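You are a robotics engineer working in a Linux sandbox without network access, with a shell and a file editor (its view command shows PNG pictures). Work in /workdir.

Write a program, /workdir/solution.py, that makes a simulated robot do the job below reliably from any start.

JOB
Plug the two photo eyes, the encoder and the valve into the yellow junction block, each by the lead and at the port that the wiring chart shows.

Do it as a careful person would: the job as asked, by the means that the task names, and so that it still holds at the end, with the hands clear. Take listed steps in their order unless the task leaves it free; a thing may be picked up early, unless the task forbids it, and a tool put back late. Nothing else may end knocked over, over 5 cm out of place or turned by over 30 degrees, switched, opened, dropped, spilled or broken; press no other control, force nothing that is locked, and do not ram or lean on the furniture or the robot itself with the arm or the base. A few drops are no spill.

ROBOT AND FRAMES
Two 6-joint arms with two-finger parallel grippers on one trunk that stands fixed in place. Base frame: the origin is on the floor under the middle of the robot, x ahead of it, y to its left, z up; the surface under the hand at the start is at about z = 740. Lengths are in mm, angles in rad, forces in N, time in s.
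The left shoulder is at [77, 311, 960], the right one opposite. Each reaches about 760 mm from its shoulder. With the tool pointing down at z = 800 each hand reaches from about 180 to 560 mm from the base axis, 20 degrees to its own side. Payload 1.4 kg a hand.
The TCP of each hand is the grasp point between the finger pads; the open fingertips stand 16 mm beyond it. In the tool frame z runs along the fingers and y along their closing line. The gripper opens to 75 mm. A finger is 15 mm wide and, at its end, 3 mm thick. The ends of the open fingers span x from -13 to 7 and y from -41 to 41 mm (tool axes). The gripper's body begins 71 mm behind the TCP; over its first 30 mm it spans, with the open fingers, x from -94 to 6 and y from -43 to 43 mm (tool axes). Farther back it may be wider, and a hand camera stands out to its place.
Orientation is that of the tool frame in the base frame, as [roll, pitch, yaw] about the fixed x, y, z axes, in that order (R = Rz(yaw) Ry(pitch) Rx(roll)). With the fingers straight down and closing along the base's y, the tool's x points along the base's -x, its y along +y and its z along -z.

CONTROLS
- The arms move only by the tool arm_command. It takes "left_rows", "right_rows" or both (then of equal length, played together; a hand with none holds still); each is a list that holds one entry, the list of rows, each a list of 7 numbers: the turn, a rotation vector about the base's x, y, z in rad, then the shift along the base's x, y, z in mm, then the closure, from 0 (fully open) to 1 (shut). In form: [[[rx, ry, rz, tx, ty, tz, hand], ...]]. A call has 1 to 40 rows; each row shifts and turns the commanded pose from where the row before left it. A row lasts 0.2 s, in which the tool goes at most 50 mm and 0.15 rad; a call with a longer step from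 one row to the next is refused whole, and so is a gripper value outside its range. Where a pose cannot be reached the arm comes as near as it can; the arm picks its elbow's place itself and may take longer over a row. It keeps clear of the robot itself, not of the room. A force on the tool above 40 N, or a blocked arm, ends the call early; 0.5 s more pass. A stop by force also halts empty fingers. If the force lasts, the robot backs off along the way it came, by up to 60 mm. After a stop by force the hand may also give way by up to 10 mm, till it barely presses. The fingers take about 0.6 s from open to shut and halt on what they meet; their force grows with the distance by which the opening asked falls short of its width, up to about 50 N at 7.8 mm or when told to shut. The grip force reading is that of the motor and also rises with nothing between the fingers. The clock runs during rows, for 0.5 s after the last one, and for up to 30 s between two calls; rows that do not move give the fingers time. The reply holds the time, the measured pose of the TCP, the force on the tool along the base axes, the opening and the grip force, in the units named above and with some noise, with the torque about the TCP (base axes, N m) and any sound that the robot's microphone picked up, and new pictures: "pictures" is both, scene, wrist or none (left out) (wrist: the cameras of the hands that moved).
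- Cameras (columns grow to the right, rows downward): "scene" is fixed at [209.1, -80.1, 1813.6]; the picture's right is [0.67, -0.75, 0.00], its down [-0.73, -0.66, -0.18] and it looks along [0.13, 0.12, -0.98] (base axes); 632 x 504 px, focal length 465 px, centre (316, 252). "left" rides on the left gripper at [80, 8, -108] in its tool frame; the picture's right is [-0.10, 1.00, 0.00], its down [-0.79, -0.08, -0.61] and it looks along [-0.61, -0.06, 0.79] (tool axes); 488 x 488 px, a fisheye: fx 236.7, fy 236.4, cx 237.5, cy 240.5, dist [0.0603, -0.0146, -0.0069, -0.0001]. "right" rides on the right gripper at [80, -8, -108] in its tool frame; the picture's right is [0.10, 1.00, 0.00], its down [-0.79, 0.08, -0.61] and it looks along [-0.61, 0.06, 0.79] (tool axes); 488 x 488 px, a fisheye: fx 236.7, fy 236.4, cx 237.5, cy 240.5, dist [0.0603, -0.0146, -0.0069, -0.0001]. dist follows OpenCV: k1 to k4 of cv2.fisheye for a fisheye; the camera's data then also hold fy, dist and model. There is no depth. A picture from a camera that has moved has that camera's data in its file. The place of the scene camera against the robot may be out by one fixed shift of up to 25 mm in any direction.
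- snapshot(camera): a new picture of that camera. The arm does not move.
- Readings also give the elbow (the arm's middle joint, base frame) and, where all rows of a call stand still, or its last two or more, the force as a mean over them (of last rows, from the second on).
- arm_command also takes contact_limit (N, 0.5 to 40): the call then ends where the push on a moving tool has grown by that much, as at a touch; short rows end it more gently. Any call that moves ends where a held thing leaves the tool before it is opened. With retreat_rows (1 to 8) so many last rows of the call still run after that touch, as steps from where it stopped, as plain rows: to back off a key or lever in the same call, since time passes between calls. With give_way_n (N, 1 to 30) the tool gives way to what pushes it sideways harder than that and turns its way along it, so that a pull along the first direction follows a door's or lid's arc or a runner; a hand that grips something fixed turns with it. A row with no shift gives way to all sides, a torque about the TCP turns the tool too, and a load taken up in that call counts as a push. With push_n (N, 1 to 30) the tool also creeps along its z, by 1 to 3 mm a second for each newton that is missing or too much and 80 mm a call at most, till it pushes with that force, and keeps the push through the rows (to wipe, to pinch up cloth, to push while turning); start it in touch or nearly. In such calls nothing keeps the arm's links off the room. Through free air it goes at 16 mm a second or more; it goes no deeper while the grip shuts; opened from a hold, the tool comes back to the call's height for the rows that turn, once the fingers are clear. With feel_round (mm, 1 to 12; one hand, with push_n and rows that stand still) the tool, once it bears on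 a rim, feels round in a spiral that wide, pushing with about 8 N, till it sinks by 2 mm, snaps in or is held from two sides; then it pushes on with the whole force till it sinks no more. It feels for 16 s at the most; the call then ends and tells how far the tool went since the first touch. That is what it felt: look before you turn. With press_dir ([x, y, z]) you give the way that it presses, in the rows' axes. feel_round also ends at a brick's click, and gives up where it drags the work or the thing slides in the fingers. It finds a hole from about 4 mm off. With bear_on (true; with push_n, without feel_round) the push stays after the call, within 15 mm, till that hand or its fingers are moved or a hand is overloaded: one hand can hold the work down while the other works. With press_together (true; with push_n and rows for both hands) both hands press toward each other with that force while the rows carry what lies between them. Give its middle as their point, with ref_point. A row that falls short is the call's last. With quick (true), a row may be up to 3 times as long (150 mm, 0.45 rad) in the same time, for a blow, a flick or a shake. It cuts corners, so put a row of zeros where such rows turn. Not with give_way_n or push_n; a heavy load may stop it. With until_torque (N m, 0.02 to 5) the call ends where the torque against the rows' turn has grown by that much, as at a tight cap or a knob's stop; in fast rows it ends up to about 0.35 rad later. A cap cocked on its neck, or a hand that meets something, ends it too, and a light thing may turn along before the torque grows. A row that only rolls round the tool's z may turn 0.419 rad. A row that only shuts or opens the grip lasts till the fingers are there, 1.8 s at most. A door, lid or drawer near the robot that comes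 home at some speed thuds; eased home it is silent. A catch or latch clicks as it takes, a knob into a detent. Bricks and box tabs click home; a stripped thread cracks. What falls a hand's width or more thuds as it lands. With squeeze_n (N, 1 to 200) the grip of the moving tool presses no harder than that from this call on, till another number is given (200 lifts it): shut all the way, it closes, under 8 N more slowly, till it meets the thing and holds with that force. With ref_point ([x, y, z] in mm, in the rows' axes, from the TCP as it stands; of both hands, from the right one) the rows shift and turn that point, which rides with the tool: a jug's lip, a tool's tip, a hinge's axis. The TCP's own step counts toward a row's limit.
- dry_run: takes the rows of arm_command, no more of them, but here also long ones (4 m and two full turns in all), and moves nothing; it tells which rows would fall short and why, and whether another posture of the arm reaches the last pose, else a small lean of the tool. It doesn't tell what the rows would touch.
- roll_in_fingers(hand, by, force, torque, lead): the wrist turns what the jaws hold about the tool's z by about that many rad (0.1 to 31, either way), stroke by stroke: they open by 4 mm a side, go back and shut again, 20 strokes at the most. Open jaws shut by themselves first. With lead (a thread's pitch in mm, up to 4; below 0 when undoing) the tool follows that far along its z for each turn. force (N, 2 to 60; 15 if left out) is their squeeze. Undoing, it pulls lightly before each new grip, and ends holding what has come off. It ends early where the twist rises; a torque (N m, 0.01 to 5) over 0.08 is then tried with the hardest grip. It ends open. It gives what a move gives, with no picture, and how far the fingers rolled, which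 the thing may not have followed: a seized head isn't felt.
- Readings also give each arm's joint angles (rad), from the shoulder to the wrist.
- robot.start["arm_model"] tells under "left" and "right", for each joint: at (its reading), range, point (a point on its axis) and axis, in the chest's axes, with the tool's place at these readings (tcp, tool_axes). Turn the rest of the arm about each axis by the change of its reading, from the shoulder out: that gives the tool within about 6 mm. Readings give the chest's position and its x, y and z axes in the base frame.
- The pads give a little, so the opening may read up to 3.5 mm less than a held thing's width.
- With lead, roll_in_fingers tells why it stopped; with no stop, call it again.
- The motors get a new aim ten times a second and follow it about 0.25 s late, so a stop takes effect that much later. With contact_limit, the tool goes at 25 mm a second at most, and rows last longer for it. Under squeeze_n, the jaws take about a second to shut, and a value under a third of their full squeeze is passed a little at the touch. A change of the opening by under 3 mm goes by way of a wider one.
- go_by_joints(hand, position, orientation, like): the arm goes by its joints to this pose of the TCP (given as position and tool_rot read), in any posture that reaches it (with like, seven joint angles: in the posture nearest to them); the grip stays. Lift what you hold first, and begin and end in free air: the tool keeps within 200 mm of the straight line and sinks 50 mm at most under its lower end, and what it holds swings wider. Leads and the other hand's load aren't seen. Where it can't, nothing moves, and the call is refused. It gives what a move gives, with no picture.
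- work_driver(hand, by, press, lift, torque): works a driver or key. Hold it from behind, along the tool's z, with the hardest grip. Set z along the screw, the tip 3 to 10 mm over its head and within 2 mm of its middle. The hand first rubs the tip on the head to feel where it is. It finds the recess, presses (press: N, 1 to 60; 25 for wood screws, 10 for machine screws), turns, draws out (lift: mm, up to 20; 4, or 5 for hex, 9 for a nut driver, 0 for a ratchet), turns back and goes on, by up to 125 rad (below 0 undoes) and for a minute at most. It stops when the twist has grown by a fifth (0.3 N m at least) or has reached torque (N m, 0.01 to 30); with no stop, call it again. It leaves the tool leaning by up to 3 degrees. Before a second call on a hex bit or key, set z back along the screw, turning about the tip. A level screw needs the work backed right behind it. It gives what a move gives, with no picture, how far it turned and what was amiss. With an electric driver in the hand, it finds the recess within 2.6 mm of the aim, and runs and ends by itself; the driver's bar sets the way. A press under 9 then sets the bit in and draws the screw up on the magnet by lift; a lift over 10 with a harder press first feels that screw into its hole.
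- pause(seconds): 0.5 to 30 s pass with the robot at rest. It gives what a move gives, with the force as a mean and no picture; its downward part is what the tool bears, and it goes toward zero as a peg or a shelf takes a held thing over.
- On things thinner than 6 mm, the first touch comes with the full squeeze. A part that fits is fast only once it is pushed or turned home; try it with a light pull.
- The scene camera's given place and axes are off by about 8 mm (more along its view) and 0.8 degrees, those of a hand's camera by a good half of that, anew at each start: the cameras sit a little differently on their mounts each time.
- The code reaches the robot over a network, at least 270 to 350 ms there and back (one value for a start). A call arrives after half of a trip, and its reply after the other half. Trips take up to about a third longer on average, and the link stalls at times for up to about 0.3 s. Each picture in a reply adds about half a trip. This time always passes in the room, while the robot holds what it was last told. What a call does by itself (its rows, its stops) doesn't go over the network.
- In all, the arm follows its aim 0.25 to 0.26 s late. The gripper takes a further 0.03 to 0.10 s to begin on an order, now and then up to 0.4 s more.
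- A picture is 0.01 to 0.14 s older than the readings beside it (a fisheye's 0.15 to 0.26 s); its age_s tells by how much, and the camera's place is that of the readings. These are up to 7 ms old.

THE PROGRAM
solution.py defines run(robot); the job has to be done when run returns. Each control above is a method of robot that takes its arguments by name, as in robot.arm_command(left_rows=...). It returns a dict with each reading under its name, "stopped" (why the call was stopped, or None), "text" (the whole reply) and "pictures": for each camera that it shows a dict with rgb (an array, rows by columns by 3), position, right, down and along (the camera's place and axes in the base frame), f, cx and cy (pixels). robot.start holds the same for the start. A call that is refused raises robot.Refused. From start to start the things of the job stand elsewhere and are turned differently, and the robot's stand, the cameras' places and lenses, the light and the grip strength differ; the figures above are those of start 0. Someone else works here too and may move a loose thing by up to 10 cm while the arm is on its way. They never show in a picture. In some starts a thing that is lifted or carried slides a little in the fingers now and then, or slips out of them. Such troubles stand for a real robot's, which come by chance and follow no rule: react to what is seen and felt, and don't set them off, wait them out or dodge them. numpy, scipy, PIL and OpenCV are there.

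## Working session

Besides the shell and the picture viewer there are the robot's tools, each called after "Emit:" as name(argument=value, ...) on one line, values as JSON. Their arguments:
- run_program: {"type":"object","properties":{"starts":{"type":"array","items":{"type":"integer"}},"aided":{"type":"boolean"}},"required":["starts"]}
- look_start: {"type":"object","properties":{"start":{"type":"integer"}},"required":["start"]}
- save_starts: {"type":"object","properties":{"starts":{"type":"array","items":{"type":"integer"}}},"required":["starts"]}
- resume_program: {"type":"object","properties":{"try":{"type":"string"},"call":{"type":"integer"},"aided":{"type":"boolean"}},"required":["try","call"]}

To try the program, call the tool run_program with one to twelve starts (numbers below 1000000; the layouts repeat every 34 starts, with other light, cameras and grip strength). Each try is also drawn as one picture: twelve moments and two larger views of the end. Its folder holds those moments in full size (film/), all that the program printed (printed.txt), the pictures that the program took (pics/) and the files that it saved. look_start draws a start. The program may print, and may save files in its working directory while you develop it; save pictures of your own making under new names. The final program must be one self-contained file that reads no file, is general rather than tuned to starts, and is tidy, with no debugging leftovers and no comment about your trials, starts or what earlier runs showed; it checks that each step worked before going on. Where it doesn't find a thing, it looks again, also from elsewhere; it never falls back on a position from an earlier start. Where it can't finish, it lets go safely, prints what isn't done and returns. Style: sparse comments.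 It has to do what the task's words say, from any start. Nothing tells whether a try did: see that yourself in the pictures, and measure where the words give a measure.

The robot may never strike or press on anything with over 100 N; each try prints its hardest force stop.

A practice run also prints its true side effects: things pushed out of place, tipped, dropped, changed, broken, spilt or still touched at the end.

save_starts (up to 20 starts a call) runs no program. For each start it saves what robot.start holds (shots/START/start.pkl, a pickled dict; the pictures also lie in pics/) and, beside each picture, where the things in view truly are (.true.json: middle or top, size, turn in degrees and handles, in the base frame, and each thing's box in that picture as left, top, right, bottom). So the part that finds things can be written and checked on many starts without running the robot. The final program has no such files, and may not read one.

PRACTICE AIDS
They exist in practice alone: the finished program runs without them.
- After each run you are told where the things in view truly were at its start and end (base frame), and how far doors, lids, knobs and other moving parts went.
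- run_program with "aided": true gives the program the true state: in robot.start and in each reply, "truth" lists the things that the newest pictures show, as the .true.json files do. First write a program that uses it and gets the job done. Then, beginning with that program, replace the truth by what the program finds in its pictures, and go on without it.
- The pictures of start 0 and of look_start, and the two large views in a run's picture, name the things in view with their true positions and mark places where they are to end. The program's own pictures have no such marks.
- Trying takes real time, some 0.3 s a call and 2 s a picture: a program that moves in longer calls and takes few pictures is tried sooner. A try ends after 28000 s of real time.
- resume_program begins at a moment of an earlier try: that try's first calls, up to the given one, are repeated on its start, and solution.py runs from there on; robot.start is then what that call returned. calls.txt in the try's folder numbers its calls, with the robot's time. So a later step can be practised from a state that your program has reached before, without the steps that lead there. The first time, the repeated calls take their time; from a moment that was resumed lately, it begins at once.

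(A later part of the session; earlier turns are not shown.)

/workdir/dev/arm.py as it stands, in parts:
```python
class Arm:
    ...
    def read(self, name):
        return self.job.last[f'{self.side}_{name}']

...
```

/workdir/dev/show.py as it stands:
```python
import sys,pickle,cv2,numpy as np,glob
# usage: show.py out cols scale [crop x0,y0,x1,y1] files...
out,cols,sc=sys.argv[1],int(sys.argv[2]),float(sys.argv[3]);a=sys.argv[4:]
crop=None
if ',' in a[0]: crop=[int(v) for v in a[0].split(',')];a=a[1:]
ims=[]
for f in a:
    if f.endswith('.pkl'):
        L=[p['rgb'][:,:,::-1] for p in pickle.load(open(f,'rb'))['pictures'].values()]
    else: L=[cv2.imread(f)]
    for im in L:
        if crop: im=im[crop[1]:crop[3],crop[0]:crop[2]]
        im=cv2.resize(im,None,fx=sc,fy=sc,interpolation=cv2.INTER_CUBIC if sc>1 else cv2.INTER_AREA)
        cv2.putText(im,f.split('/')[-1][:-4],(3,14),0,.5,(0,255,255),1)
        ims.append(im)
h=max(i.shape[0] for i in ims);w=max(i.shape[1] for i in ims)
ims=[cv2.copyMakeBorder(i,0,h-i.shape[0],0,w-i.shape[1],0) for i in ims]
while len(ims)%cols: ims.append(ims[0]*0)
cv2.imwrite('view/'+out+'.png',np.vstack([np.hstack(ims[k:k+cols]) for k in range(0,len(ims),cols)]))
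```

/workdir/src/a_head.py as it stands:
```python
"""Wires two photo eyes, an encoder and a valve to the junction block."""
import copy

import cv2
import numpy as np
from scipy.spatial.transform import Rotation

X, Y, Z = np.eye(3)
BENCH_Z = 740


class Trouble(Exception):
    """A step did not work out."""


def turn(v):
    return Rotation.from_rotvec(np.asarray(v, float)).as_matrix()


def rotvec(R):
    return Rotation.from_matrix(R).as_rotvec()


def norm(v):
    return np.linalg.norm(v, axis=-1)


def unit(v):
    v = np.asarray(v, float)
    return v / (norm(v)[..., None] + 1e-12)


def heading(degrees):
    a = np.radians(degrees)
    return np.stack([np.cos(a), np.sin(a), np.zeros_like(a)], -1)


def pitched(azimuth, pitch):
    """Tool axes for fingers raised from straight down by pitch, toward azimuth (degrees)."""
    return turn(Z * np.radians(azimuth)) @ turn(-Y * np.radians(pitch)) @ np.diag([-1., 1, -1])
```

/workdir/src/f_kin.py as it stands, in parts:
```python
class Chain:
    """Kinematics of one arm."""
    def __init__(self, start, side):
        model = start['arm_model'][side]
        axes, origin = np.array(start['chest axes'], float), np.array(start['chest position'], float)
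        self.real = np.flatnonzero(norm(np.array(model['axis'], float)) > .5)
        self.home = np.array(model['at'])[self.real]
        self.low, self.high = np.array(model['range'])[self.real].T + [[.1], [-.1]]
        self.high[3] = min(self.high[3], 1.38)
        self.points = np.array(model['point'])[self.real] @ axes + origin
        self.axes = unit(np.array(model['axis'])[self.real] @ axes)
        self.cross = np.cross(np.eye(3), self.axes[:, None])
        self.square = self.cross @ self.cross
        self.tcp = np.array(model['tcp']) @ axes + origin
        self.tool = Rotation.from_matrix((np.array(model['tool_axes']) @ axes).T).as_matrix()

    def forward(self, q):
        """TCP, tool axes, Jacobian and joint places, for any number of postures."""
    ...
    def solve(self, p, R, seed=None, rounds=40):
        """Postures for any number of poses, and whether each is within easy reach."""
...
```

```bash
cd /workdir; cat > dev/t7.py <<'EOF'
import pickle,json,time,os
for f in ('a_head','b_cam','f_kin'): exec(open('/workdir/src/%s.py'%f).read())
np.set_printoptions(precision=2,suppress=True,linewidth=200)
st=pickle.load(open('shots/0/start.pkl','rb')); K=Chain(st,'left'); KR=Chain(st,'right')
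for q3 in (0,.1,.2,.3,.4,.5,.6):
    q=K.home.copy(); q[2]=q3; j=K.forward(q)[3]; print(q3,round(norm(j[3]-j[1]),1),end='; ')
print()
K.low[2]=KR.low[2]=.4
def graspR(d,alpha,beta,flip=1):
    side=unit(np.cross(Z,d)); n=-Z*np.cos(np.radians(beta))+side*np.sin(np.radians(beta)); a=np.radians(alpha); d=d*flip
    z=np.cos(a)*d+np.sin(a)*n; x=np.sin(a)*d-np.cos(a)*n
    return np.c_[x,np.cross(z,x),z]
for i in range(34):
    if i==21: continue
    T={}
    for c in ['scene','left','right']:
        for t in json.load(open(f'shots/{i}/pics/000_{c}.true.json'))['things']: T[(t['name'],tuple(t['centre']))]=t
    s=f'{i:2d} '
    for col in ['green','black','orange','purple']:
        L=[t for k,t in T.items() if k[0]==col+' lead']
        if not L: continue
        P=sorted([t for k,t in T.items() if k[0]==col+' plug'],key=lambda t:-t['centre'][1]); s+=col[0]+':'
        for t in P:
            c=np.array(t['centre']); E=np.array(L[0]['corners']); e=E[norm(E-c).argmin()]; d=unit((c-e)*[1,1,0])
            G=[(a,b,f) for f in (1,-1) for a in (57,70,85,100,115) for b in range(-55,56,5)]
            R=np.array([graspR(d,*g) for g in G]); p=c-[0,0,6]-R@[-6,0,16.]
            ok=K.solve(p,R)[1]|KR.solve(p,R)[1]
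            fin=min([abs(g[1]) for g,o in zip(G,ok) if o and g[0]==57 and g[2]==1]+[99]); an=min([abs(g[1]) for g,o in zip(G,ok) if o]+[99])
            s+='(%d,%d %d/%d)'%(c[0],c[1],fin,an)
        s+=' '
    print(s)
EOF
OMP_NUM_THREADS=1 python3 dev/t7.py
```

```text
0 512.5; 0.1 515.0; 0.2 516.1; 0.3 516.0; 0.4 514.6; 0.5 511.9; 0.6 507.9; 
 0 g:(556,206 10/0)(543,-313 0/0) b:(630,314 15/10)(611,-203 30/5) o:(644,232 25/15)(628,-282 25/10) p:(695,353 35/25)(662,-165 99/20) 
 1 g:(547,232 5/0)(543,-288 0/0) b:(590,326 5/0)(578,-194 25/0) o:(632,290 25/10)(644,-229 30/15) p:(664,203 99/15)(748,-310 50/35) 
 2 g:(569,122 20/0)(548,-394 0/0) b:(582,275 5/0)(566,-243 15/0) o:(621,344 15/10)(631,-176 40/10) p:(654,127 45/15)(677,-392 25/20) 
 3 g:(532,190 15/0)(589,-323 0/0) b:(585,304 10/0)(535,-205 30/0) o:(643,377 20/15)(650,-143 50/15) p:(677,261 45/20)(684,-258 40/25) 
 4 g:(588,89 20/0)(669,-416 30/20) b:(703,204 45/30)(630,-310 25/10) o:(619,289 25/5)(703,-220 25/25) p:(736,100 99/40)(749,-420 50/40) 
 5 g:(593,216 20/0)(607,-303 15/5) b:(682,366 25/20)(634,-151 45/10) o:(619,281 99/0)(692,-227 45/25) p:(725,265 99/30)(762,-253 99/45) 
 6 g:(592,156 35/0)(681,-351 25/20) b:(663,122 50/15)(614,-386 0/0) o:(691,260 45/25)(692,-259 45/25) p:(729,50 99/45)(709,-469 35/30) 
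 7 g:(612,179 20/10)(566,-339 0/0) b:(583,330 10/0)(513,-156 35/0) o:(637,290 25/10)(639,-229 30/15) p:(693,164 55/25)(645,-353 25/15) 
 8 g:(542,261 0/0)(534,-258 0/0) b:(573,262 10/0)(585,-257 15/0) o:(633,156 45/10)(673,-360 20/15) p:(673,237 40/20)(707,-281 35/25) 
 9 g:(599,237 20/5)(620,-282 15/10) b:(644,320 25/15)(640,-198 40/15) o:(661,250 40/15)(666,-267 35/20) p:(596,335 10/5)(705,-166 99/30) 
10 g:(538,231 0/0)(529,-289 0/0) b:(572,277 5/0)(583,-242 10/0) o:(678,357 25/20)(606,-156 35/0) p:(603,355 10/5)(653,-152 99/10) 
11 g:(506,223 0/0)(486,-296 0/0) b:(614,180 10/10)(544,-323 0/0) o:(578,304 5/0)(586,-215 20/0) p:(633,24 20/15)(627,-496 10/10) 
12 g:(437,202 0/0)(440,-317 0/0) b:(472,135 10/0)(527,-382 0/0) o:(486,305 0/0)(529,-213 0/0) p:(566,200 20/0)(633,-311 25/10) 
13 g:(447,226 0/0)(437,-294 0/0) b:(491,239 0/0)(496,-280 0/0) o:(526,309 0/0)(512,-211 5/0) p:(558,170 30/0)(649,-342 15/10) 
14 g:(510,158 5/0)(488,-361 0/0) b:(518,110 30/0)(583,-405 0/0) o:(554,303 0/0)(525,-208 40/0) p:(642,212 25/15)(581,-304 15/0) 
15 g:(543,178 20/0)(591,-332 10/0) b:(551,288 0/0)(588,-227 25/0) o:(636,282 25/10)(623,-237 25/10) p:(702,362 30/25)(649,-155 55/10) 
16 g:(586,264 10/0)(592,-255 15/5) b:(663,231 40/20)(642,-287 25/15) o:(601,342 15/5)(680,-170 45/25) p:(770,338 99/45)(727,-180 99/35) 
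17 g:(532,247 5/0)(543,-273 0/0) b:(572,218 15/0)(598,-300 5/0) o:(600,348 10/5)(633,-172 40/10) p:(664,123 50/25)(559,-385 5/0) 
18 g:(593,348 0/0)(543,-169 20/0) b:(598,205 20/5)(556,-312 5/0) o:(630,351 20/10)(648,-168 45/15) p:(655,155 99/15)(741,-357 40/35) 
19 g:(606,214 20/5)(584,-305 10/0) b:(646,229 40/15)(699,-288 45/25) o:(672,331 40/20)(631,-183 50/5) p:(705,227 99/25)(761,-290 99/40) 
20 g:(543,316 0/0)(538,-204 10/0) b:(572,227 20/0)(611,-291 15/5) o:(597,355 10/5)(625,-164 35/10) p:(661,120 50/15)(696,-399 30/25) 
22 g:(596,254 20/0)(610,-265 15/5) b:(638,333 20/10)(632,-187 40/10) o:(788,212 99/55)(680,-293 50/20) p:(726,335 45/35)(749,-178 99/40) 
23 g:(533,249 0/0)(547,-270 0/0) b:(587,288 10/0)(597,-228 10/5) o:(557,366 0/0)(627,-146 35/15) p:(778,281 99/50)(668,-222 99/15) 
24 g:(554,272 5/0)(553,-247 5/0) b:(587,268 15/0)(631,-251 20/10) o:(659,340 30/15)(606,-156 50/0) p:(682,191 99/20)(686,-329 35/25) 
25 g:(592,248 0/0)(546,-252 5/0) b:(589,342 10/0)(582,-178 30/0) o:(530,378 0/0)(630,-126 45/15) p:(668,187 35/20)(579,-325 10/0) 
26 g:(544,283 0/0)(531,-236 0/0) b:(597,273 15/5)(591,-247 15/0) o:(567,348 0/0)(567,-171 20/0) p:(659,196 99/10)(743,-315 45/35) 
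27 g:(535,244 0/0)(559,-275 0/0) b:(664,326 15/15)(561,-183 30/0) o:(530,347 0/0)(631,-164 25/15) p:(666,153 50/20)(628,-365 15/10) 
28 g:(457,296 0/0)(434,-219 0/0) b:(441,220 0/0)(473,-293 0/0) o:(534,169 10/0)(521,-350 0/0) p:(590,84 45/5)(568,-435 0/0) 
29 g:(587,286 10/0)(600,-233 20/5) b:(651,297 30/15)(658,-222 40/15) o:(693,238 40/25)(709,-279 55/30) p:(754,142 99/45)(646,-361 35/15) 
30 g:(541,159 15/0)(553,-360 0/0) b:(638,235 30/15)(622,-279 30/5) o:(570,248 0/0)(637,-253 15/10) p:(611,72 35/15)(578,-437 5/0) 
31 g:(593,275 15/0)(605,-244 20/5) b:(633,268 15/10)(645,-248 30/15) o:(641,400 20/15)(673,-116 50/25) p:(720,226 99/30)(702,-293 45/25) 
32 g:(548,230 5/0)(534,-289 0/0) b:(583,202 5/0)(648,-300 20/15) o:(623,272 5/5)(648,-229 40/15) p:(659,139 40/20)(552,-367 0/0) 
33 g:(580,263 10/0)(595,-256 15/5) b:(627,361 10/10)(613,-158 40/5) o:(628,439 20/15)(683,-78 45/30) p:(743,300 99/35)(719,-219 99/30) 
```

```bash
cd /workdir; sed -i 's/        self.high\[3\] = min(self.high\[3\], 1.38)/        self.low[2], self.high[3] = max(self.low[2], .5), min(self.high[3], 1.38)/' src/f_kin.py
cat > dev/d1.py <<'EOF'
import pickle
class Arm:
    def __init__(self, job, side):
        self.job, self.side = job, side
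        self.sign = 1 if side == 'left' else -1
        self.chain = Chain(job.robot.start, side)
        self.width = 75.
    def read(self, name):
        return self.job.last[f'{self.side}_{name}']
    @property
    def p(self): return np.array(self.read('position'))
    @property
    def R(self): return Rotation.from_euler('xyz', self.read('tool_rot')).as_matrix()
    @property
    def q(self): return np.array(self.read('joint angles'))[self.chain.real]
    def send(self, steps, rest=0, **options):
        rows = [[float(v) for v in (*s, 1 - self.width / 75)] for s in list(steps) + [np.zeros(6)] * rest]
        for k in range(0, len(rows), 40):
            self.job.last = reply = self.job.robot.arm_command(**{self.side + '_rows': [rows[k:k + 40]]}, **options)
            if reply['stopped'] or 'out of reach' in reply['text']:
                print('STOP',reply['text'].split('\n')[0][:200],reply['stopped'])
                return False
        return True
    def play(self, path, speed=45, **options):
        path = np.vstack([self.q, *path])
        fine = np.vstack([np.linspace(a, b, 20, endpoint=False) for a, b in zip(path, path[1:])] + [path[-1]])
        p, R = self.chain.forward(fine)[:2]
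        cost = np.max([norm(np.diff(p, axis=0)) / speed, norm(rotvec(R[1:] @ R[:-1].swapaxes(1, 2))) / .135,
                       np.abs(np.diff(fine, axis=0)).max(1) / .13], 0)
        total = np.r_[0, np.cumsum(cost + 1e-9)]
        at = np.linspace(0, total[-1], int(total[-1]) + 2)
        p, R = self.chain.forward(np.stack([np.interp(at, total, joint) for joint in fine.T], -1))[:2]
        return self.send(np.c_[rotvec(R[1:] @ R[:-1].swapaxes(1, 2)), np.diff(p, axis=0)], **options)
def graspR(d,alpha,beta,flip=1):
    side=unit(np.cross(Z,d)); n=-Z*np.cos(np.radians(beta))+side*np.sin(np.radians(beta)); a=np.radians(alpha); d=d*flip
    z=np.cos(a)*d+np.sin(a)*n; x=np.sin(a)*d-np.cos(a)*n
    return np.c_[x,np.cross(z,x),z]
class Job: pass
def run(robot):
    job=Job(); job.robot=robot; job.last=robot.start
    pickle.dump(robot.start,open('start.pkl','wb'))
    arms=[Arm(job,'left'),Arm(job,'right')]
    T={}
    def note(r):
        for t in r.get('truth',[]): T[(t['name'],tuple(t['centre']))]=t
    note(robot.start)
    def shot(A,name):
        r=robot.snapshot(camera=A.side); note(r); r['last']={k:v for k,v in job.last.items() if k!='pictures'}
        pickle.dump(r,open(f'{A.side[0]}_{name}.pkl','wb')); return r
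    def view(A,eye,pitch,name):
        for more in range(0,40,5):
            R=pitched(0,pitch+more); q,ok=A.chain.solve(np.array(eye)-R@[80,8*A.sign,-108],R)
            if ok: break
        print(name,more,q.round(2))
        A.play([q],rest=2); return shot(A,name)
    for A in arms:
        view(A,[330,200*A.sign,1080],10,'first')
        for w in (26,0):
            A.width=w; A.send([],rest=4); shot(A,'w%d'%w)
        view(A,[420,100*A.sign,1050],17,'in')
        view(A,[420,330*A.sign,1050],17,'out')
        A.width=26
        rng=np.random.default_rng(int(abs(sum(robot.start['left_force']))*1000))
        for col in rng.permutation(['green','black','orange','purple']):
            P=sorted([t for k,t in T.items() if k[0]==col+' plug'],key=lambda t:-A.sign*t['centre'][1])[0]
            E=np.array([t for k,t in T.items() if k[0]==col+' lead'][0]['corners']); c=np.array(P['centre']); d=unit((c-E[norm(E-c).argmin()])*[1,1,0])
            G=[(a,b,f) for f in (1,-1) for a in (57,70,85,100,115) for b in range(-55,56,5)]
            R=np.array([graspR(d,*g) for g in G]); p=c-[0,0,6]-R@[-6,0,16.]; back=R@unit([86,0,-124.])
            h=rng.choice([50,100])
            q,ok=A.chain.solve(p+h*back,R); ok&=A.chain.solve(p,R)[1]
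            cost=np.array([abs(b)+(a>57)*15+(f<0)*5+abs(a-80)*.1 for a,b,f in G])+1000*~ok; k=cost.argmin()
            print(col,c,G[k],ok[k],h)
            if not ok[k]: continue
            up,o=A.chain.solve(p[k]+h*back[k]+[-30,0,60],R[k],q[k])
            A.play([up,q[k]],rest=2); shot(A,col); A.play([up])
        R=pitched(0,0); A.play([A.chain.solve(np.array([260,462.*A.sign,975]),R)[0]])
    pickle.dump(list(T.values()),open('truth.pkl','wb'))
EOF
cat src/a_head.py src/b_cam.py src/f_kin.py dev/d1.py > solution.py
```

```text
(no output)
```

Emit:
run_program(starts=[38,39,40,46,48,50,56,57,62,63,65,67], aided=true)

```text
start 38: the program ran to its end; ended at 87 s after 46 calls; force stops 0; side effects: none; picture: runs/013_start38/film.png
truly, at the start (base frame, mm): orange lead middle [644.0, 30.0, 744.0]; orange plug middle [619.0, 289.0, 747.0], turned -173.0 degrees; orange plug middle [703.0, -220.0, 747.0], turned 24.0 degrees; green lead middle [636.0, -163.0, 743.0]; green plug middle [588.0, 89.0, 747.0], turned 7.0 degrees; green plug middle [669.0, -416.0, 747.0], turned -7.0 degrees; purple lead middle [742.0, -160.0, 743.0]; purple plug middle [736.0, 100.0, 747.0], turned -179.0 degrees; purple plug middle [749.0, -420.0, 747.0], turned 2.0 degrees; black lead middle [667.0, -53.0, 744.0]; black plug middle [703.0, 204.0, 747.0], turned 172.0 degrees; black plug middle [630.0, -310.0, 746.0], turned -7.0 degrees
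truly, at the end (base frame, mm): orange lead middle [644.0, 30.0, 744.0]; orange plug middle [619.0, 289.0, 747.0], turned -173.0 degrees; orange plug middle [703.0, -220.0, 747.0], turned 24.0 degrees; green lead middle [636.0, -163.0, 743.0]; green plug middle [588.0, 89.0, 747.0], turned 7.0 degrees; green plug middle [669.0, -416.0, 747.0], turned -7.0 degrees; purple lead middle [742.0, -160.0, 743.0]; purple plug middle [736.0, 100.0, 747.0], turned -179.0 degrees; purple plug middle [749.0, -420.0, 747.0], turned 2.0 degrees; black lead middle [667.0, -53.0, 744.0]; black plug middle [703.0, 204.0, 747.0], turned 172.0 degrees; black plug middle [630.0, -310.0, 746.0], turned -7.0 degrees
first 0 [0.27 0.45 1.23 1.3  1.62 0.27]
in 15 [0.45 0.78 0.69 1.15 1.8  0.39]
out 0 [-0.05  0.72  0.88  1.25  1.56 -0.05]
orange [619. 289. 747.] (57, -10, -1) True 50
purple [736. 100. 747.] (57, -50, -1) True 100
green [588.  89. 747.] (57, 0, -1) True 100
black [703. 204. 747.] (85, -30, 1) True 100
first 0 [0.28 0.45 1.23 1.3  1.62 0.27]
in 15 [0.45 0.79 0.69 1.15 1.8  0.39]
out 0 [-0.05  0.72  0.87  1.25  1.56 -0.04]
orange [ 703. -220.  747.] (57, 25, 1) True 50
purple [ 749. -420.  747.] (85, 40, 1) True 100
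green [ 669. -416.  747.] (57, 35, 1) True 100
black [ 630. -310.  746.] (57, 15, -1) True 100

start 39: the program ran to its end; ended at 89 s after 46 calls; force stops 0; side effects: none; picture: runs/013_start39/film.png
truly, at the start (base frame, mm): orange lead middle [678.0, 32.0, 744.0]; orange plug middle [619.0, 281.0, 746.0], turned 27.0 degrees; orange plug middle [692.0, -227.0, 747.0], turned -178.0 degrees; green lead middle [600.0, -43.0, 743.0]; green plug middle [593.0, 216.0, 747.0], turned -179.0 degrees; green plug middle [607.0, -303.0, 747.0], turned -179.0 degrees; purple lead middle [744.0, 6.0, 743.0]; purple plug middle [725.0, 265.0, 747.0], turned -176.0 degrees; purple plug middle [762.0, -253.0, 747.0], turned 4.0 degrees; black lead middle [658.0, 107.0, 743.0]; black plug middle [682.0, 366.0, 747.0], turned -4.0 degrees; black plug middle [634.0, -151.0, 747.0], turned 174.0 degrees
truly, at the end (base frame, mm): orange lead middle [678.0, 32.0, 744.0]; orange plug middle [619.0, 281.0, 746.0], turned 27.0 degrees; orange plug middle [692.0, -227.0, 747.0], turned -178.0 degrees; green lead middle [600.0, -43.0, 743.0]; green plug middle [593.0, 216.0, 747.0], turned -179.0 degrees; green plug middle [607.0, -303.0, 747.0], turned -179.0 degrees; purple lead middle [744.0, 6.0, 743.0]; purple plug middle [725.0, 265.0, 747.0], turned -176.0 degrees; purple plug middle [762.0, -253.0, 747.0], turned 4.0 degrees; black lead middle [658.0, 107.0, 743.0]; black plug middle [682.0, 366.0, 747.0], turned -4.0 degrees; black plug middle [634.0, -151.0, 747.0], turned 174.0 degrees
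first 0 [0.27 0.45 1.23 1.3  1.62 0.27]
in 15 [0.45 0.79 0.69 1.15 1.8  0.39]
out 0 [-0.05  0.72  0.88  1.25  1.56 -0.05]
green [593. 216. 747.] (57, -5, -1) True 100
orange [619. 281. 746.] (57, 0, -1) True 50
purple [725. 265. 747.] (115, -30, 1) True 100
black [682. 366. 747.] (57, -25, 1) True 100
first 0 [0.28 0.45 1.23 1.3  1.62 0.27]
in 15 [0.45 0.79 0.69 1.15 1.8  0.39]
out 0 [-0.05  0.72  0.87  1.25  1.56 -0.05]
green [ 607. -303.  747.] (57, 15, 1) True 100
orange [ 692. -227.  747.] (100, 25, 1) True 50
purple [ 762. -253.  747.] (85, 45, 1) True 100
black [ 634. -151.  747.] (57, 10, -1) True 100

start 40: the program ran to its end; ended at 86 s after 46 calls; force stops 0; side effects: none; picture: runs/013_start40/film.png
truly, at the start (base frame, mm): orange lead middle [692.0, 0.0, 743.0]; orange plug middle [691.0, 260.0, 747.0], turned 180.0 degrees; orange plug middle [692.0, -259.0, 747.0], turned 1.0 degrees; green lead middle [636.0, -98.0, 743.0]; green plug middle [592.0, 156.0, 747.0], turned 8.0 degrees; green plug middle [681.0, -351.0, 747.0], turned 7.0 degrees; purple lead middle [719.0, -209.0, 743.0]; purple plug middle [729.0, 50.0, 747.0], turned 177.0 degrees; purple plug middle [709.0, -469.0, 747.0], turned -2.0 degrees; black lead middle [624.0, -131.0, 744.0]; black plug middle [663.0, 122.0, 747.0], turned -174.0 degrees; black plug middle [614.0, -386.0, 746.0], turned 10.0 degrees
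truly, at the end (base frame, mm): orange lead middle [692.0, 0.0, 743.0]; orange plug middle [691.0, 260.0, 747.0], turned 180.0 degrees; orange plug middle [692.0, -259.0, 747.0], turned 1.0 degrees; green lead middle [636.0, -98.0, 743.0]; green plug middle [592.0, 156.0, 747.0], turned 8.0 degrees; green plug middle [681.0, -351.0, 747.0], turned 7.0 degrees; purple lead middle [719.0, -209.0, 743.0]; purple plug middle [729.0, 50.0, 747.0], turned 177.0 degrees; purple plug middle [709.0, -469.0, 747.0], turned -2.0 degrees; black lead middle [624.0, -131.0, 744.0]; black plug middle [663.0, 122.0, 747.0], turned -174.0 degrees; black plug middle [614.0, -386.0, 746.0], turned 10.0 degrees
first 0 [0.28 0.45 1.23 1.3  1.62 0.27]
in 15 [0.45 0.79 0.69 1.15 1.8  0.39]
out 0 [-0.05  0.72  0.88  1.25  1.56 -0.05]
purple [729.  50. 747.] (57, -55, -1) True 100
orange [691. 260. 747.] (100, -25, 1) True 50
black [663. 122. 747.] (57, -20, -1) True 100
green [592. 156. 747.] (57, 0, -1) True 50
first 0 [0.28 0.45 1.23 1.3  1.62 0.27]
in 15 [0.45 0.79 0.69 1.15 1.8  0.39]
out 0 [-0.05  0.72  0.87  1.25  1.56 -0.05]
purple [ 709. -469.  747.] (57, 40, 1) True 100
orange [ 692. -259.  747.] (100, 25, 1) True 50
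black [ 614. -386.  746.] (57, 5, 1) True 100
green [ 681. -351.  747.] (57, 25, 1) True 50

start 46: the program ran to its end; ended at 93 s after 46 calls; force stops 0; side effects: none; picture: runs/013_start46/film.png
truly, at the start (base frame, mm): orange lead middle [508.0, 46.0, 743.0]; orange plug middle [486.0, 305.0, 747.0], turned -176.0 degrees; orange plug middle [529.0, -213.0, 747.0], turned 5.0 degrees; green lead middle [438.0, -57.0, 743.0]; green plug middle [437.0, 202.0, 747.0], turned 180.0 degrees; green plug middle [440.0, -317.0, 747.0], turned 180.0 degrees; purple lead middle [604.0, -55.0, 744.0]; purple plug middle [566.0, 200.0, 746.0], turned 6.0 degrees; purple plug middle [633.0, -311.0, 746.0], turned 176.0 degrees; black lead middle [499.0, -123.0, 743.0]; black plug middle [472.0, 135.0, 747.0], turned -175.0 degrees; black plug middle [527.0, -382.0, 747.0], turned -174.0 degrees
truly, at the end (base frame, mm): orange lead middle [508.0, 46.0, 743.0]; orange plug middle [486.0, 305.0, 747.0], turned -176.0 degrees; orange plug middle [529.0, -213.0, 747.0], turned 5.0 degrees; green lead middle [438.0, -57.0, 743.0]; green plug middle [437.0, 202.0, 747.0], turned 180.0 degrees; green plug middle [440.0, -317.0, 747.0], turned 180.0 degrees; purple lead middle [604.0, -55.0, 744.0]; purple plug middle [566.0, 200.0, 746.0], turned 6.0 degrees; purple plug middle [633.0, -311.0, 746.0], turned 176.0 degrees; black lead middle [499.0, -123.0, 743.0]; black plug middle [472.0, 135.0, 747.0], turned -175.0 degrees; black plug middle [527.0, -382.0, 747.0], turned -174.0 degrees
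first 0 [0.28 0.45 1.23 1.3  1.62 0.27]
in 15 [0.45 0.79 0.69 1.15 1.8  0.39]
out 0 [-0.05  0.72  0.88  1.25  1.56 -0.05]
orange [486. 305. 747.] (57, 0, 1) True 50
purple [566. 200. 746.] (57, 0, -1) True 100
green [437. 202. 747.] (57, 0, 1) True 100
black [472. 135. 747.] (57, 0, -1) True 100
first 0 [0.28 0.45 1.23 1.3  1.62 0.27]
in 15 [0.45 0.79 0.69 1.15 1.8  0.39]
out 0 [-0.05  0.72  0.87  1.25  1.56 -0.05]
orange [ 529. -213.  747.] (57, 5, 1) True 50
purple [ 633. -311.  746.] (100, 10, 1) True 100
green [ 440. -317.  747.] (57, 0, 1) True 100
black [ 527. -382.  747.] (57, 0, 1) True 100

start 48: the program ran to its end; ended at 83 s after 46 calls; force stops 0; side effects: none; picture: runs/013_start48/film.png
truly, at the start (base frame, mm): orange lead middle [564.0, 44.0, 744.0]; orange plug middle [554.0, 303.0, 747.0], turned -179.0 degrees; orange plug middle [525.0, -208.0, 746.0], turned -28.0 degrees; green lead middle [499.0, -101.0, 743.0]; green plug middle [510.0, 158.0, 747.0], turned -2.0 degrees; green plug middle [488.0, -361.0, 747.0], turned 177.0 degrees; purple lead middle [611.0, -46.0, 743.0]; purple plug middle [642.0, 212.0, 747.0], turned 173.0 degrees; purple plug middle [581.0, -304.0, 747.0], turned -6.0 degrees; black lead middle [554.0, -148.0, 743.0]; black plug middle [518.0, 110.0, 747.0], turned -176.0 degrees; black plug middle [583.0, -405.0, 747.0], turned 3.0 degrees
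truly, at the end (base frame, mm): orange lead middle [564.0, 44.0, 744.0]; orange plug middle [554.0, 303.0, 747.0], turned -179.0 degrees; orange plug middle [525.0, -208.0, 746.0], turned -28.0 degrees; green lead middle [499.0, -101.0, 743.0]; green plug middle [510.0, 158.0, 747.0], turned -2.0 degrees; purple lead middle [611.0, -46.0, 743.0]; purple plug middle [642.0, 212.0, 747.0], turned 173.0 degrees; purple plug middle [581.0, -304.0, 747.0], turned -6.0 degrees; black lead middle [554.0, -148.0, 743.0]; black plug middle [518.0, 110.0, 747.0], turned -176.0 degrees; black plug middle [583.0, -405.0, 747.0], turned 3.0 degrees
first 0 [0.28 0.45 1.23 1.3  1.62 0.27]
in 15 [0.45 0.79 0.69 1.15 1.8  0.39]
out 0 [-0.05  0.72  0.87  1.25  1.56 -0.05]
green [510. 158. 747.] (57, 0, -1) True 50
black [518. 110. 747.] (57, 0, -1) True 50
orange [554. 303. 747.] (57, -5, 1) True 100
purple [642. 212. 747.] (85, -15, 1) True 50
first 0 [0.28 0.45 1.23 1.3  1.62 0.27]
in 15 [0.45 0.79 0.68 1.16 1.8  0.39]
out 0 [-0.05  0.72  0.87  1.25  1.56 -0.05]
green [ 488. -361.  747.] (57, 0, 1) True 50
black [ 583. -405.  747.] (57, 0, 1) True 50
orange [ 525. -208.  746.] (85, 0, 1) True 100
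purple [ 581. -304.  747.] (57, 0, -1) True 50

start 50: the program ran to its end; ended at 85 s after 46 calls; force stops 0; side effects: none; picture: runs/013_start50/film.png
truly, at the start (base frame, mm): orange lead middle [640.0, 86.0, 743.0]; orange plug middle [601.0, 342.0, 747.0], turned 8.0 degrees; orange plug middle [680.0, -170.0, 747.0], turned 9.0 degrees; green lead middle [589.0, 5.0, 743.0]; green plug middle [586.0, 264.0, 747.0], turned 179.0 degrees; green plug middle [592.0, -255.0, 747.0], turned -180.0 degrees; purple lead middle [748.0, 79.0, 743.0]; purple plug middle [770.0, 338.0, 747.0], turned 175.0 degrees; purple plug middle [727.0, -180.0, 747.0], turned -4.0 degrees; black lead middle [649.0, -28.0, 744.0]; black plug middle [663.0, 231.0, 747.0], turned -178.0 degrees; black plug middle [642.0, -287.0, 746.0], turned 0.0 degrees
truly, at the end (base frame, mm): orange lead middle [640.0, 86.0, 743.0]; orange plug middle [601.0, 342.0, 747.0], turned 8.0 degrees; orange plug middle [680.0, -170.0, 747.0], turned 9.0 degrees; green lead middle [589.0, 5.0, 743.0]; green plug middle [586.0, 264.0, 747.0], turned 179.0 degrees; green plug middle [592.0, -255.0, 747.0], turned -180.0 degrees; purple lead middle [748.0, 79.0, 743.0]; purple plug middle [770.0, 338.0, 747.0], turned 175.0 degrees; purple plug middle [727.0, -180.0, 747.0], turned -4.0 degrees; black lead middle [649.0, -28.0, 744.0]; black plug middle [663.0, 231.0, 747.0], turned -178.0 degrees; black plug middle [642.0, -287.0, 746.0], turned 0.0 degrees
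first 0 [0.27 0.45 1.23 1.3  1.62 0.27]
in 15 [0.45 0.79 0.69 1.15 1.8  0.39]
out 0 [-0.05  0.72  0.87  1.25  1.56 -0.05]
purple [770. 338. 747.] (85, -45, 1) True 100
orange [601. 342. 747.] (57, -15, 1) True 50
black [663. 231. 747.] (57, -25, -1) True 100
green [586. 264. 747.] (57, -5, -1) True 50
first 0 [0.28 0.45 1.22 1.3  1.62 0.27]
in 15 [0.45 0.79 0.68 1.16 1.8  0.39]
out 0 [-0.05  0.72  0.87  1.25  1.56 -0.05]
purple [ 727. -180.  747.] (57, 40, -1) True 100
orange [ 680. -170.  747.] (100, 25, 1) True 50
black [ 642. -287.  746.] (57, 25, 1) True 100
green [ 592. -255.  747.] (57, 15, 1) True 50

start 56: the program ran to its end; ended at 91 s after 46 calls; force stops 0; side effects: none; picture: runs/013_start56/film.png
truly, at the start (base frame, mm): orange lead middle [726.0, -39.0, 744.0]; orange plug middle [788.0, 212.0, 747.0], turned 165.0 degrees; orange plug middle [680.0, -293.0, 747.0], turned -10.0 degrees; green lead middle [603.0, -5.0, 743.0]; green plug middle [596.0, 254.0, 747.0], turned -179.0 degrees; green plug middle [610.0, -265.0, 747.0], turned -179.0 degrees; purple lead middle [731.0, 79.0, 743.0]; purple plug middle [726.0, 335.0, 747.0], turned -2.0 degrees; purple plug middle [749.0, -178.0, 747.0], turned -2.0 degrees; black lead middle [635.0, 73.0, 743.0]; black plug middle [638.0, 333.0, 747.0], turned 179.0 degrees; black plug middle [632.0, -187.0, 747.0], turned 179.0 degrees
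truly, at the end (base frame, mm): orange lead middle [726.0, -39.0, 744.0]; orange plug middle [788.0, 212.0, 747.0], turned 165.0 degrees; orange plug middle [680.0, -293.0, 747.0], turned -10.0 degrees; green lead middle [603.0, -5.0, 743.0]; green plug middle [596.0, 254.0, 747.0], turned -179.0 degrees; green plug middle [610.0, -265.0, 747.0], turned -179.0 degrees; purple lead middle [731.0, 79.0, 743.0]; purple plug middle [726.0, 335.0, 747.0], turned -2.0 degrees; purple plug middle [749.0, -178.0, 747.0], turned -2.0 degrees; black lead middle [635.0, 73.0, 743.0]; black plug middle [638.0, 333.0, 747.0], turned 179.0 degrees; black plug middle [632.0, -187.0, 747.0], turned 179.0 degrees
first 0 [0.27 0.45 1.23 1.3  1.62 0.27]
in 15 [0.45 0.79 0.69 1.15 1.8  0.39]
out 0 [-0.05  0.72  0.88  1.25  1.56 -0.05]
green [596. 254. 747.] (57, -5, -1) True 50
orange [788. 212. 747.] (85, -55, 1) True 50
black [638. 333. 747.] (57, -20, 1) True 50
purple [726. 335. 747.] (57, -45, 1) True 50
first 0 [0.28 0.45 1.23 1.3  1.62 0.27]
in 15 [0.45 0.79 0.69 1.15 1.8  0.39]
out 0 [-0.05  0.72  0.87  1.25  1.56 -0.05]
green [ 610. -265.  747.] (57, 15, 1) True 50
orange [ 680. -293.  747.] (57, 25, -1) True 50
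black [ 632. -187.  747.] (57, 15, -1) True 50
purple [ 749. -178.  747.] (115, 40, 1) True 50

start 57: the program ran to its end; ended at 81 s after 46 calls; force stops 0; side effects: none; picture: runs/013_start57/film.png
truly, at the start (base frame, mm): orange lead middle [588.0, 110.0, 743.0]; orange plug middle [557.0, 366.0, 747.0], turned 4.0 degrees; orange plug middle [627.0, -146.0, 747.0], turned 8.0 degrees; green lead middle [540.0, -11.0, 743.0]; green plug middle [533.0, 249.0, 747.0], turned -179.0 degrees; green plug middle [547.0, -270.0, 747.0], turned -179.0 degrees; purple lead middle [724.0, 31.0, 746.0]; purple plug middle [778.0, 281.0, 746.0], turned -6.0 degrees; purple plug middle [668.0, -222.0, 747.0], turned 169.0 degrees; black lead middle [579.0, 30.0, 744.0]; black plug middle [587.0, 288.0, 747.0], turned 180.0 degrees; black plug middle [597.0, -228.0, 746.0], turned 7.0 degrees
truly, at the end (base frame, mm): orange lead middle [588.0, 110.0, 743.0]; orange plug middle [557.0, 366.0, 747.0], turned 4.0 degrees; orange plug middle [627.0, -146.0, 747.0], turned 8.0 degrees; green lead middle [540.0, -11.0, 743.0]; green plug middle [533.0, 249.0, 747.0], turned -179.0 degrees; green plug middle [547.0, -270.0, 747.0], turned -179.0 degrees; purple lead middle [724.0, 31.0, 746.0]; purple plug middle [778.0, 281.0, 746.0], turned -6.0 degrees; purple plug middle [668.0, -222.0, 747.0], turned 169.0 degrees; black lead middle [579.0, 30.0, 744.0]; black plug middle [587.0, 288.0, 747.0], turned 180.0 degrees; black plug middle [597.0, -228.0, 746.0], turned 7.0 degrees
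first 0 [0.28 0.45 1.23 1.3  1.62 0.27]
in 15 [0.45 0.79 0.69 1.15 1.8  0.39]
out 0 [-0.05  0.72  0.87  1.25  1.56 -0.05]
orange [557. 366. 747.] (57, -5, 1) True 100
purple [778. 281. 746.] (85, -50, 1) True 50
black [587. 288. 747.] (57, -10, 1) True 50
green [533. 249. 747.] (57, -5, 1) True 100
first 0 [0.28 0.45 1.22 1.3  1.62 0.27]
in 15 [0.45 0.79 0.68 1.15 1.8  0.39]
out 0 [-0.05  0.72  0.87  1.25  1.56 -0.05]
orange [ 627. -146.  747.] (57, 20, -1) True 100
purple [ 668. -222.  747.] (57, 15, -1) True 50
black [ 597. -228.  746.] (57, 15, 1) True 50
green [ 547. -270.  747.] (57, 5, 1) True 100

start 62: the program ran to its end; ended at 87 s after 46 calls; force stops 0; side effects: none; picture: runs/013_start62/film.png
truly, at the start (base frame, mm): orange lead middle [528.0, -90.0, 743.0]; orange plug middle [534.0, 169.0, 747.0], turned 178.0 degrees; orange plug middle [521.0, -350.0, 747.0], turned -1.0 degrees; green lead middle [461.0, 37.0, 744.0]; green plug middle [457.0, 296.0, 747.0], turned -177.0 degrees; green plug middle [434.0, -219.0, 747.0], turned 169.0 degrees; purple lead middle [579.0, -176.0, 743.0]; purple plug middle [590.0, 84.0, 747.0], turned 177.0 degrees; purple plug middle [568.0, -435.0, 747.0], turned -2.0 degrees; black lead middle [477.0, -36.0, 744.0]; black plug middle [441.0, 220.0, 747.0], turned -167.0 degrees; black plug middle [473.0, -293.0, 746.0], turned -8.0 degrees
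truly, at the end (base frame, mm): orange lead middle [528.0, -90.0, 743.0]; orange plug middle [534.0, 169.0, 747.0], turned 178.0 degrees; orange plug middle [521.0, -350.0, 747.0], turned -1.0 degrees; green lead middle [461.0, 37.0, 744.0]; green plug middle [457.0, 296.0, 747.0], turned -177.0 degrees; green plug middle [434.0, -219.0, 747.0], turned 169.0 degrees; purple lead middle [579.0, -176.0, 743.0]; purple plug middle [590.0, 84.0, 747.0], turned 177.0 degrees; purple plug middle [568.0, -435.0, 747.0], turned -2.0 degrees; black lead middle [477.0, -36.0, 744.0]; black plug middle [441.0, 220.0, 747.0], turned -167.0 degrees; black plug middle [473.0, -293.0, 746.0], turned -8.0 degrees
first 0 [0.27 0.45 1.23 1.3  1.62 0.27]
in 15 [0.45 0.79 0.69 1.15 1.8  0.39]
out 0 [-0.05  0.72  0.87  1.25  1.56 -0.05]
purple [590.  84. 747.] (57, -5, -1) True 100
green [457. 296. 747.] (57, 0, 1) True 100
orange [534. 169. 747.] (57, 0, -1) True 100
black [441. 220. 747.] (57, -5, 1) True 100
first 0 [0.28 0.45 1.22 1.3  1.62 0.27]
in 15 [0.45 0.79 0.68 1.16 1.8  0.39]
out 0 [-0.05  0.72  0.87  1.25  1.56 -0.05]
purple [ 568. -435.  747.] (57, 0, 1) True 100
green [ 434. -219.  747.] (57, 5, 1) True 100
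orange [ 521. -350.  747.] (57, 0, 1) True 100
black [ 473. -293.  746.] (57, 0, 1) True 100

start 63: the program ran to its end; ended at 86 s after 46 calls; force stops 0; side effects: none; picture: runs/013_start63/film.png
truly, at the start (base frame, mm): orange lead middle [693.0, -21.0, 745.0]; orange plug middle [693.0, 238.0, 747.0], turned 171.0 degrees; orange plug middle [709.0, -279.0, 746.0], turned -3.0 degrees; green lead middle [593.0, 27.0, 743.0]; green plug middle [587.0, 286.0, 747.0], turned -179.0 degrees; green plug middle [600.0, -233.0, 747.0], turned -179.0 degrees; purple lead middle [705.0, -111.0, 743.0]; purple plug middle [754.0, 142.0, 747.0], turned 170.0 degrees; purple plug middle [646.0, -361.0, 747.0], turned -13.0 degrees; black lead middle [655.0, 37.0, 743.0]; black plug middle [651.0, 297.0, 747.0], turned 179.0 degrees; black plug middle [658.0, -222.0, 747.0], turned -180.0 degrees
truly, at the end (base frame, mm): orange lead middle [693.0, -21.0, 745.0]; orange plug middle [693.0, 238.0, 747.0], turned 171.0 degrees; orange plug middle [709.0, -279.0, 746.0], turned -3.0 degrees; green lead middle [593.0, 27.0, 743.0]; green plug middle [587.0, 286.0, 747.0], turned -179.0 degrees; green plug middle [600.0, -233.0, 747.0], turned -179.0 degrees; purple lead middle [705.0, -111.0, 743.0]; purple plug middle [754.0, 142.0, 747.0], turned 170.0 degrees; purple plug middle [646.0, -361.0, 747.0], turned -13.0 degrees; black lead middle [655.0, 37.0, 743.0]; black plug middle [651.0, 297.0, 747.0], turned 179.0 degrees; black plug middle [658.0, -222.0, 747.0], turned -180.0 degrees
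first 0 [0.28 0.45 1.23 1.3  1.62 0.27]
in 15 [0.45 0.79 0.69 1.15 1.8  0.39]
out 0 [-0.05  0.72  0.87  1.25  1.56 -0.05]
purple [754. 142. 747.] (100, -45, 1) True 50
orange [693. 238. 747.] (85, -25, 1) True 50
green [587. 286. 747.] (57, -10, 1) True 100
black [651. 297. 747.] (100, -15, 1) True 100
first 0 [0.28 0.45 1.23 1.3  1.62 0.27]
in 15 [0.45 0.79 0.68 1.16 1.8  0.39]
out 0 [-0.05  0.72  0.87  1.25  1.56 -0.05]
purple [ 646. -361.  747.] (57, 20, -1) True 50
orange [ 709. -279.  746.] (100, 30, 1) True 50
green [ 600. -233.  747.] (57, 10, -1) True 100
black [ 658. -222.  747.] (57, 25, -1) True 100

start 65: the program ran to its end; ended at 94 s after 46 calls; force stops 0; side effects: none; picture: runs/013_start65/film.png
truly, at the start (base frame, mm): orange lead middle [657.0, 142.0, 743.0]; orange plug middle [642.0, 400.0, 747.0], turned 2.0 degrees; orange plug middle [673.0, -117.0, 747.0], turned 2.0 degrees; green lead middle [599.0, 16.0, 743.0]; green plug middle [593.0, 275.0, 747.0], turned -180.0 degrees; green plug middle [605.0, -244.0, 747.0], turned -179.0 degrees; purple lead middle [711.0, -34.0, 743.0]; purple plug middle [720.0, 226.0, 747.0], turned 178.0 degrees; purple plug middle [701.0, -293.0, 747.0], turned -2.0 degrees; black lead middle [631.0, 10.0, 743.0]; black plug middle [633.0, 267.0, 747.0], turned -8.0 degrees; black plug middle [645.0, -248.0, 747.0], turned -179.0 degrees
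truly, at the end (base frame, mm): orange lead middle [657.0, 142.0, 743.0]; orange plug middle [642.0, 400.0, 747.0], turned 2.0 degrees; orange plug middle [673.0, -117.0, 747.0], turned 2.0 degrees; green lead middle [599.0, 16.0, 743.0]; green plug middle [593.0, 275.0, 747.0], turned -180.0 degrees; green plug middle [605.0, -244.0, 747.0], turned -179.0 degrees; purple lead middle [711.0, -34.0, 743.0]; purple plug middle [720.0, 226.0, 747.0], turned 178.0 degrees; purple plug middle [701.0, -293.0, 747.0], turned -2.0 degrees; black lead middle [631.0, 10.0, 743.0]; black plug middle [633.0, 267.0, 747.0], turned -8.0 degrees; black plug middle [645.0, -248.0, 747.0], turned -179.0 degrees
first 0 [0.27 0.45 1.23 1.3  1.62 0.27]
in 15 [0.45 0.79 0.69 1.15 1.8  0.39]
out 0 [-0.05  0.72  0.88  1.25  1.56 -0.05]
black [633. 267. 747.] (57, -20, 1) True 50
orange [642. 400. 747.] (57, -20, 1) True 50
purple [720. 226. 747.] (85, -35, 1) True 50
green [593. 275. 747.] (57, -5, -1) True 50
first 0 [0.28 0.45 1.23 1.3  1.62 0.27]
in 15 [0.45 0.79 0.68 1.16 1.8  0.39]
out 0 [-0.05  0.72  0.87  1.25  1.56 -0.05]
black [ 645. -248.  747.] (85, 15, 1) True 50
orange [ 673. -117.  747.] (57, 30, -1) True 50
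purple [ 701. -293.  747.] (100, 25, 1) True 50
green [ 605. -244.  747.] (57, 10, -1) True 50

start 67: the program ran to its end; ended at 80 s after 46 calls; force stops 0; side effects: none; picture: runs/013_start67/film.png
truly, at the start (base frame, mm): orange lead middle [656.0, 181.0, 743.0]; orange plug middle [628.0, 439.0, 747.0], turned -174.0 degrees; orange plug middle [683.0, -78.0, 747.0], turned 6.0 degrees; green lead middle [587.0, 3.0, 743.0]; green plug middle [580.0, 263.0, 747.0], turned -179.0 degrees; green plug middle [595.0, -256.0, 747.0], turned -179.0 degrees; purple lead middle [731.0, 40.0, 743.0]; purple plug middle [743.0, 300.0, 747.0], turned 177.0 degrees; purple plug middle [719.0, -219.0, 747.0], turned -2.0 degrees; black lead middle [620.0, 102.0, 743.0]; black plug middle [627.0, 361.0, 747.0], turned 177.0 degrees; black plug middle [613.0, -158.0, 747.0], turned 178.0 degrees
truly, at the end (base frame, mm): orange lead middle [656.0, 181.0, 743.0]; orange plug middle [628.0, 439.0, 747.0], turned -174.0 degrees; orange plug middle [683.0, -78.0, 747.0], turned 6.0 degrees; green lead middle [587.0, 3.0, 743.0]; green plug middle [580.0, 263.0, 747.0], turned -179.0 degrees; green plug middle [595.0, -256.0, 747.0], turned -179.0 degrees; purple lead middle [731.0, 40.0, 743.0]; purple plug middle [743.0, 300.0, 747.0], turned 177.0 degrees; purple plug middle [719.0, -219.0, 747.0], turned -2.0 degrees; black lead middle [620.0, 102.0, 743.0]; black plug middle [627.0, 361.0, 747.0], turned 177.0 degrees; black plug middle [613.0, -158.0, 747.0], turned 178.0 degrees
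first 0 [0.28 0.45 1.23 1.3  1.62 0.27]
in 15 [0.45 0.79 0.69 1.15 1.8  0.39]
out 0 [-0.05  0.72  0.88  1.25  1.56 -0.05]
purple [743. 300. 747.] (85, -40, 1) True 100
orange [628. 439. 747.] (57, -20, 1) True 50
black [627. 361. 747.] (57, -15, 1) True 100
green [580. 263. 747.] (57, -10, 1) True 50
first 0 [0.28 0.45 1.23 1.3  1.62 0.27]
in 15 [0.45 0.79 0.68 1.16 1.8  0.39]
out 0 [-0.05  0.72  0.87  1.25  1.56 -0.05]
purple [ 719. -219.  747.] (57, 40, -1) True 100
orange [683. -78. 747.] (57, 35, -1) True 50
black [ 613. -158.  747.] (57, 10, -1) True 100
green [ 595. -256.  747.] (57, 15, 1) True 50
```

```bash
cd /workdir; python3 dev/show.py a 4 0.8 runs/013_start38/l_first.pkl runs/013_start38/l_in.pkl runs/013_start38/l_out.pkl runs/013_start38/l_black.pkl runs/013_start46/r_first.pkl runs/013_start46/r_in.pkl runs/013_start46/r_out.pkl runs/013_start46/r_black.pkl runs/013_start56/l_w0.pkl runs/013_start56/l_in.pkl runs/013_start56/l_orange.pkl runs/013_start56/l_green.pkl
```

```text
(no output)
```

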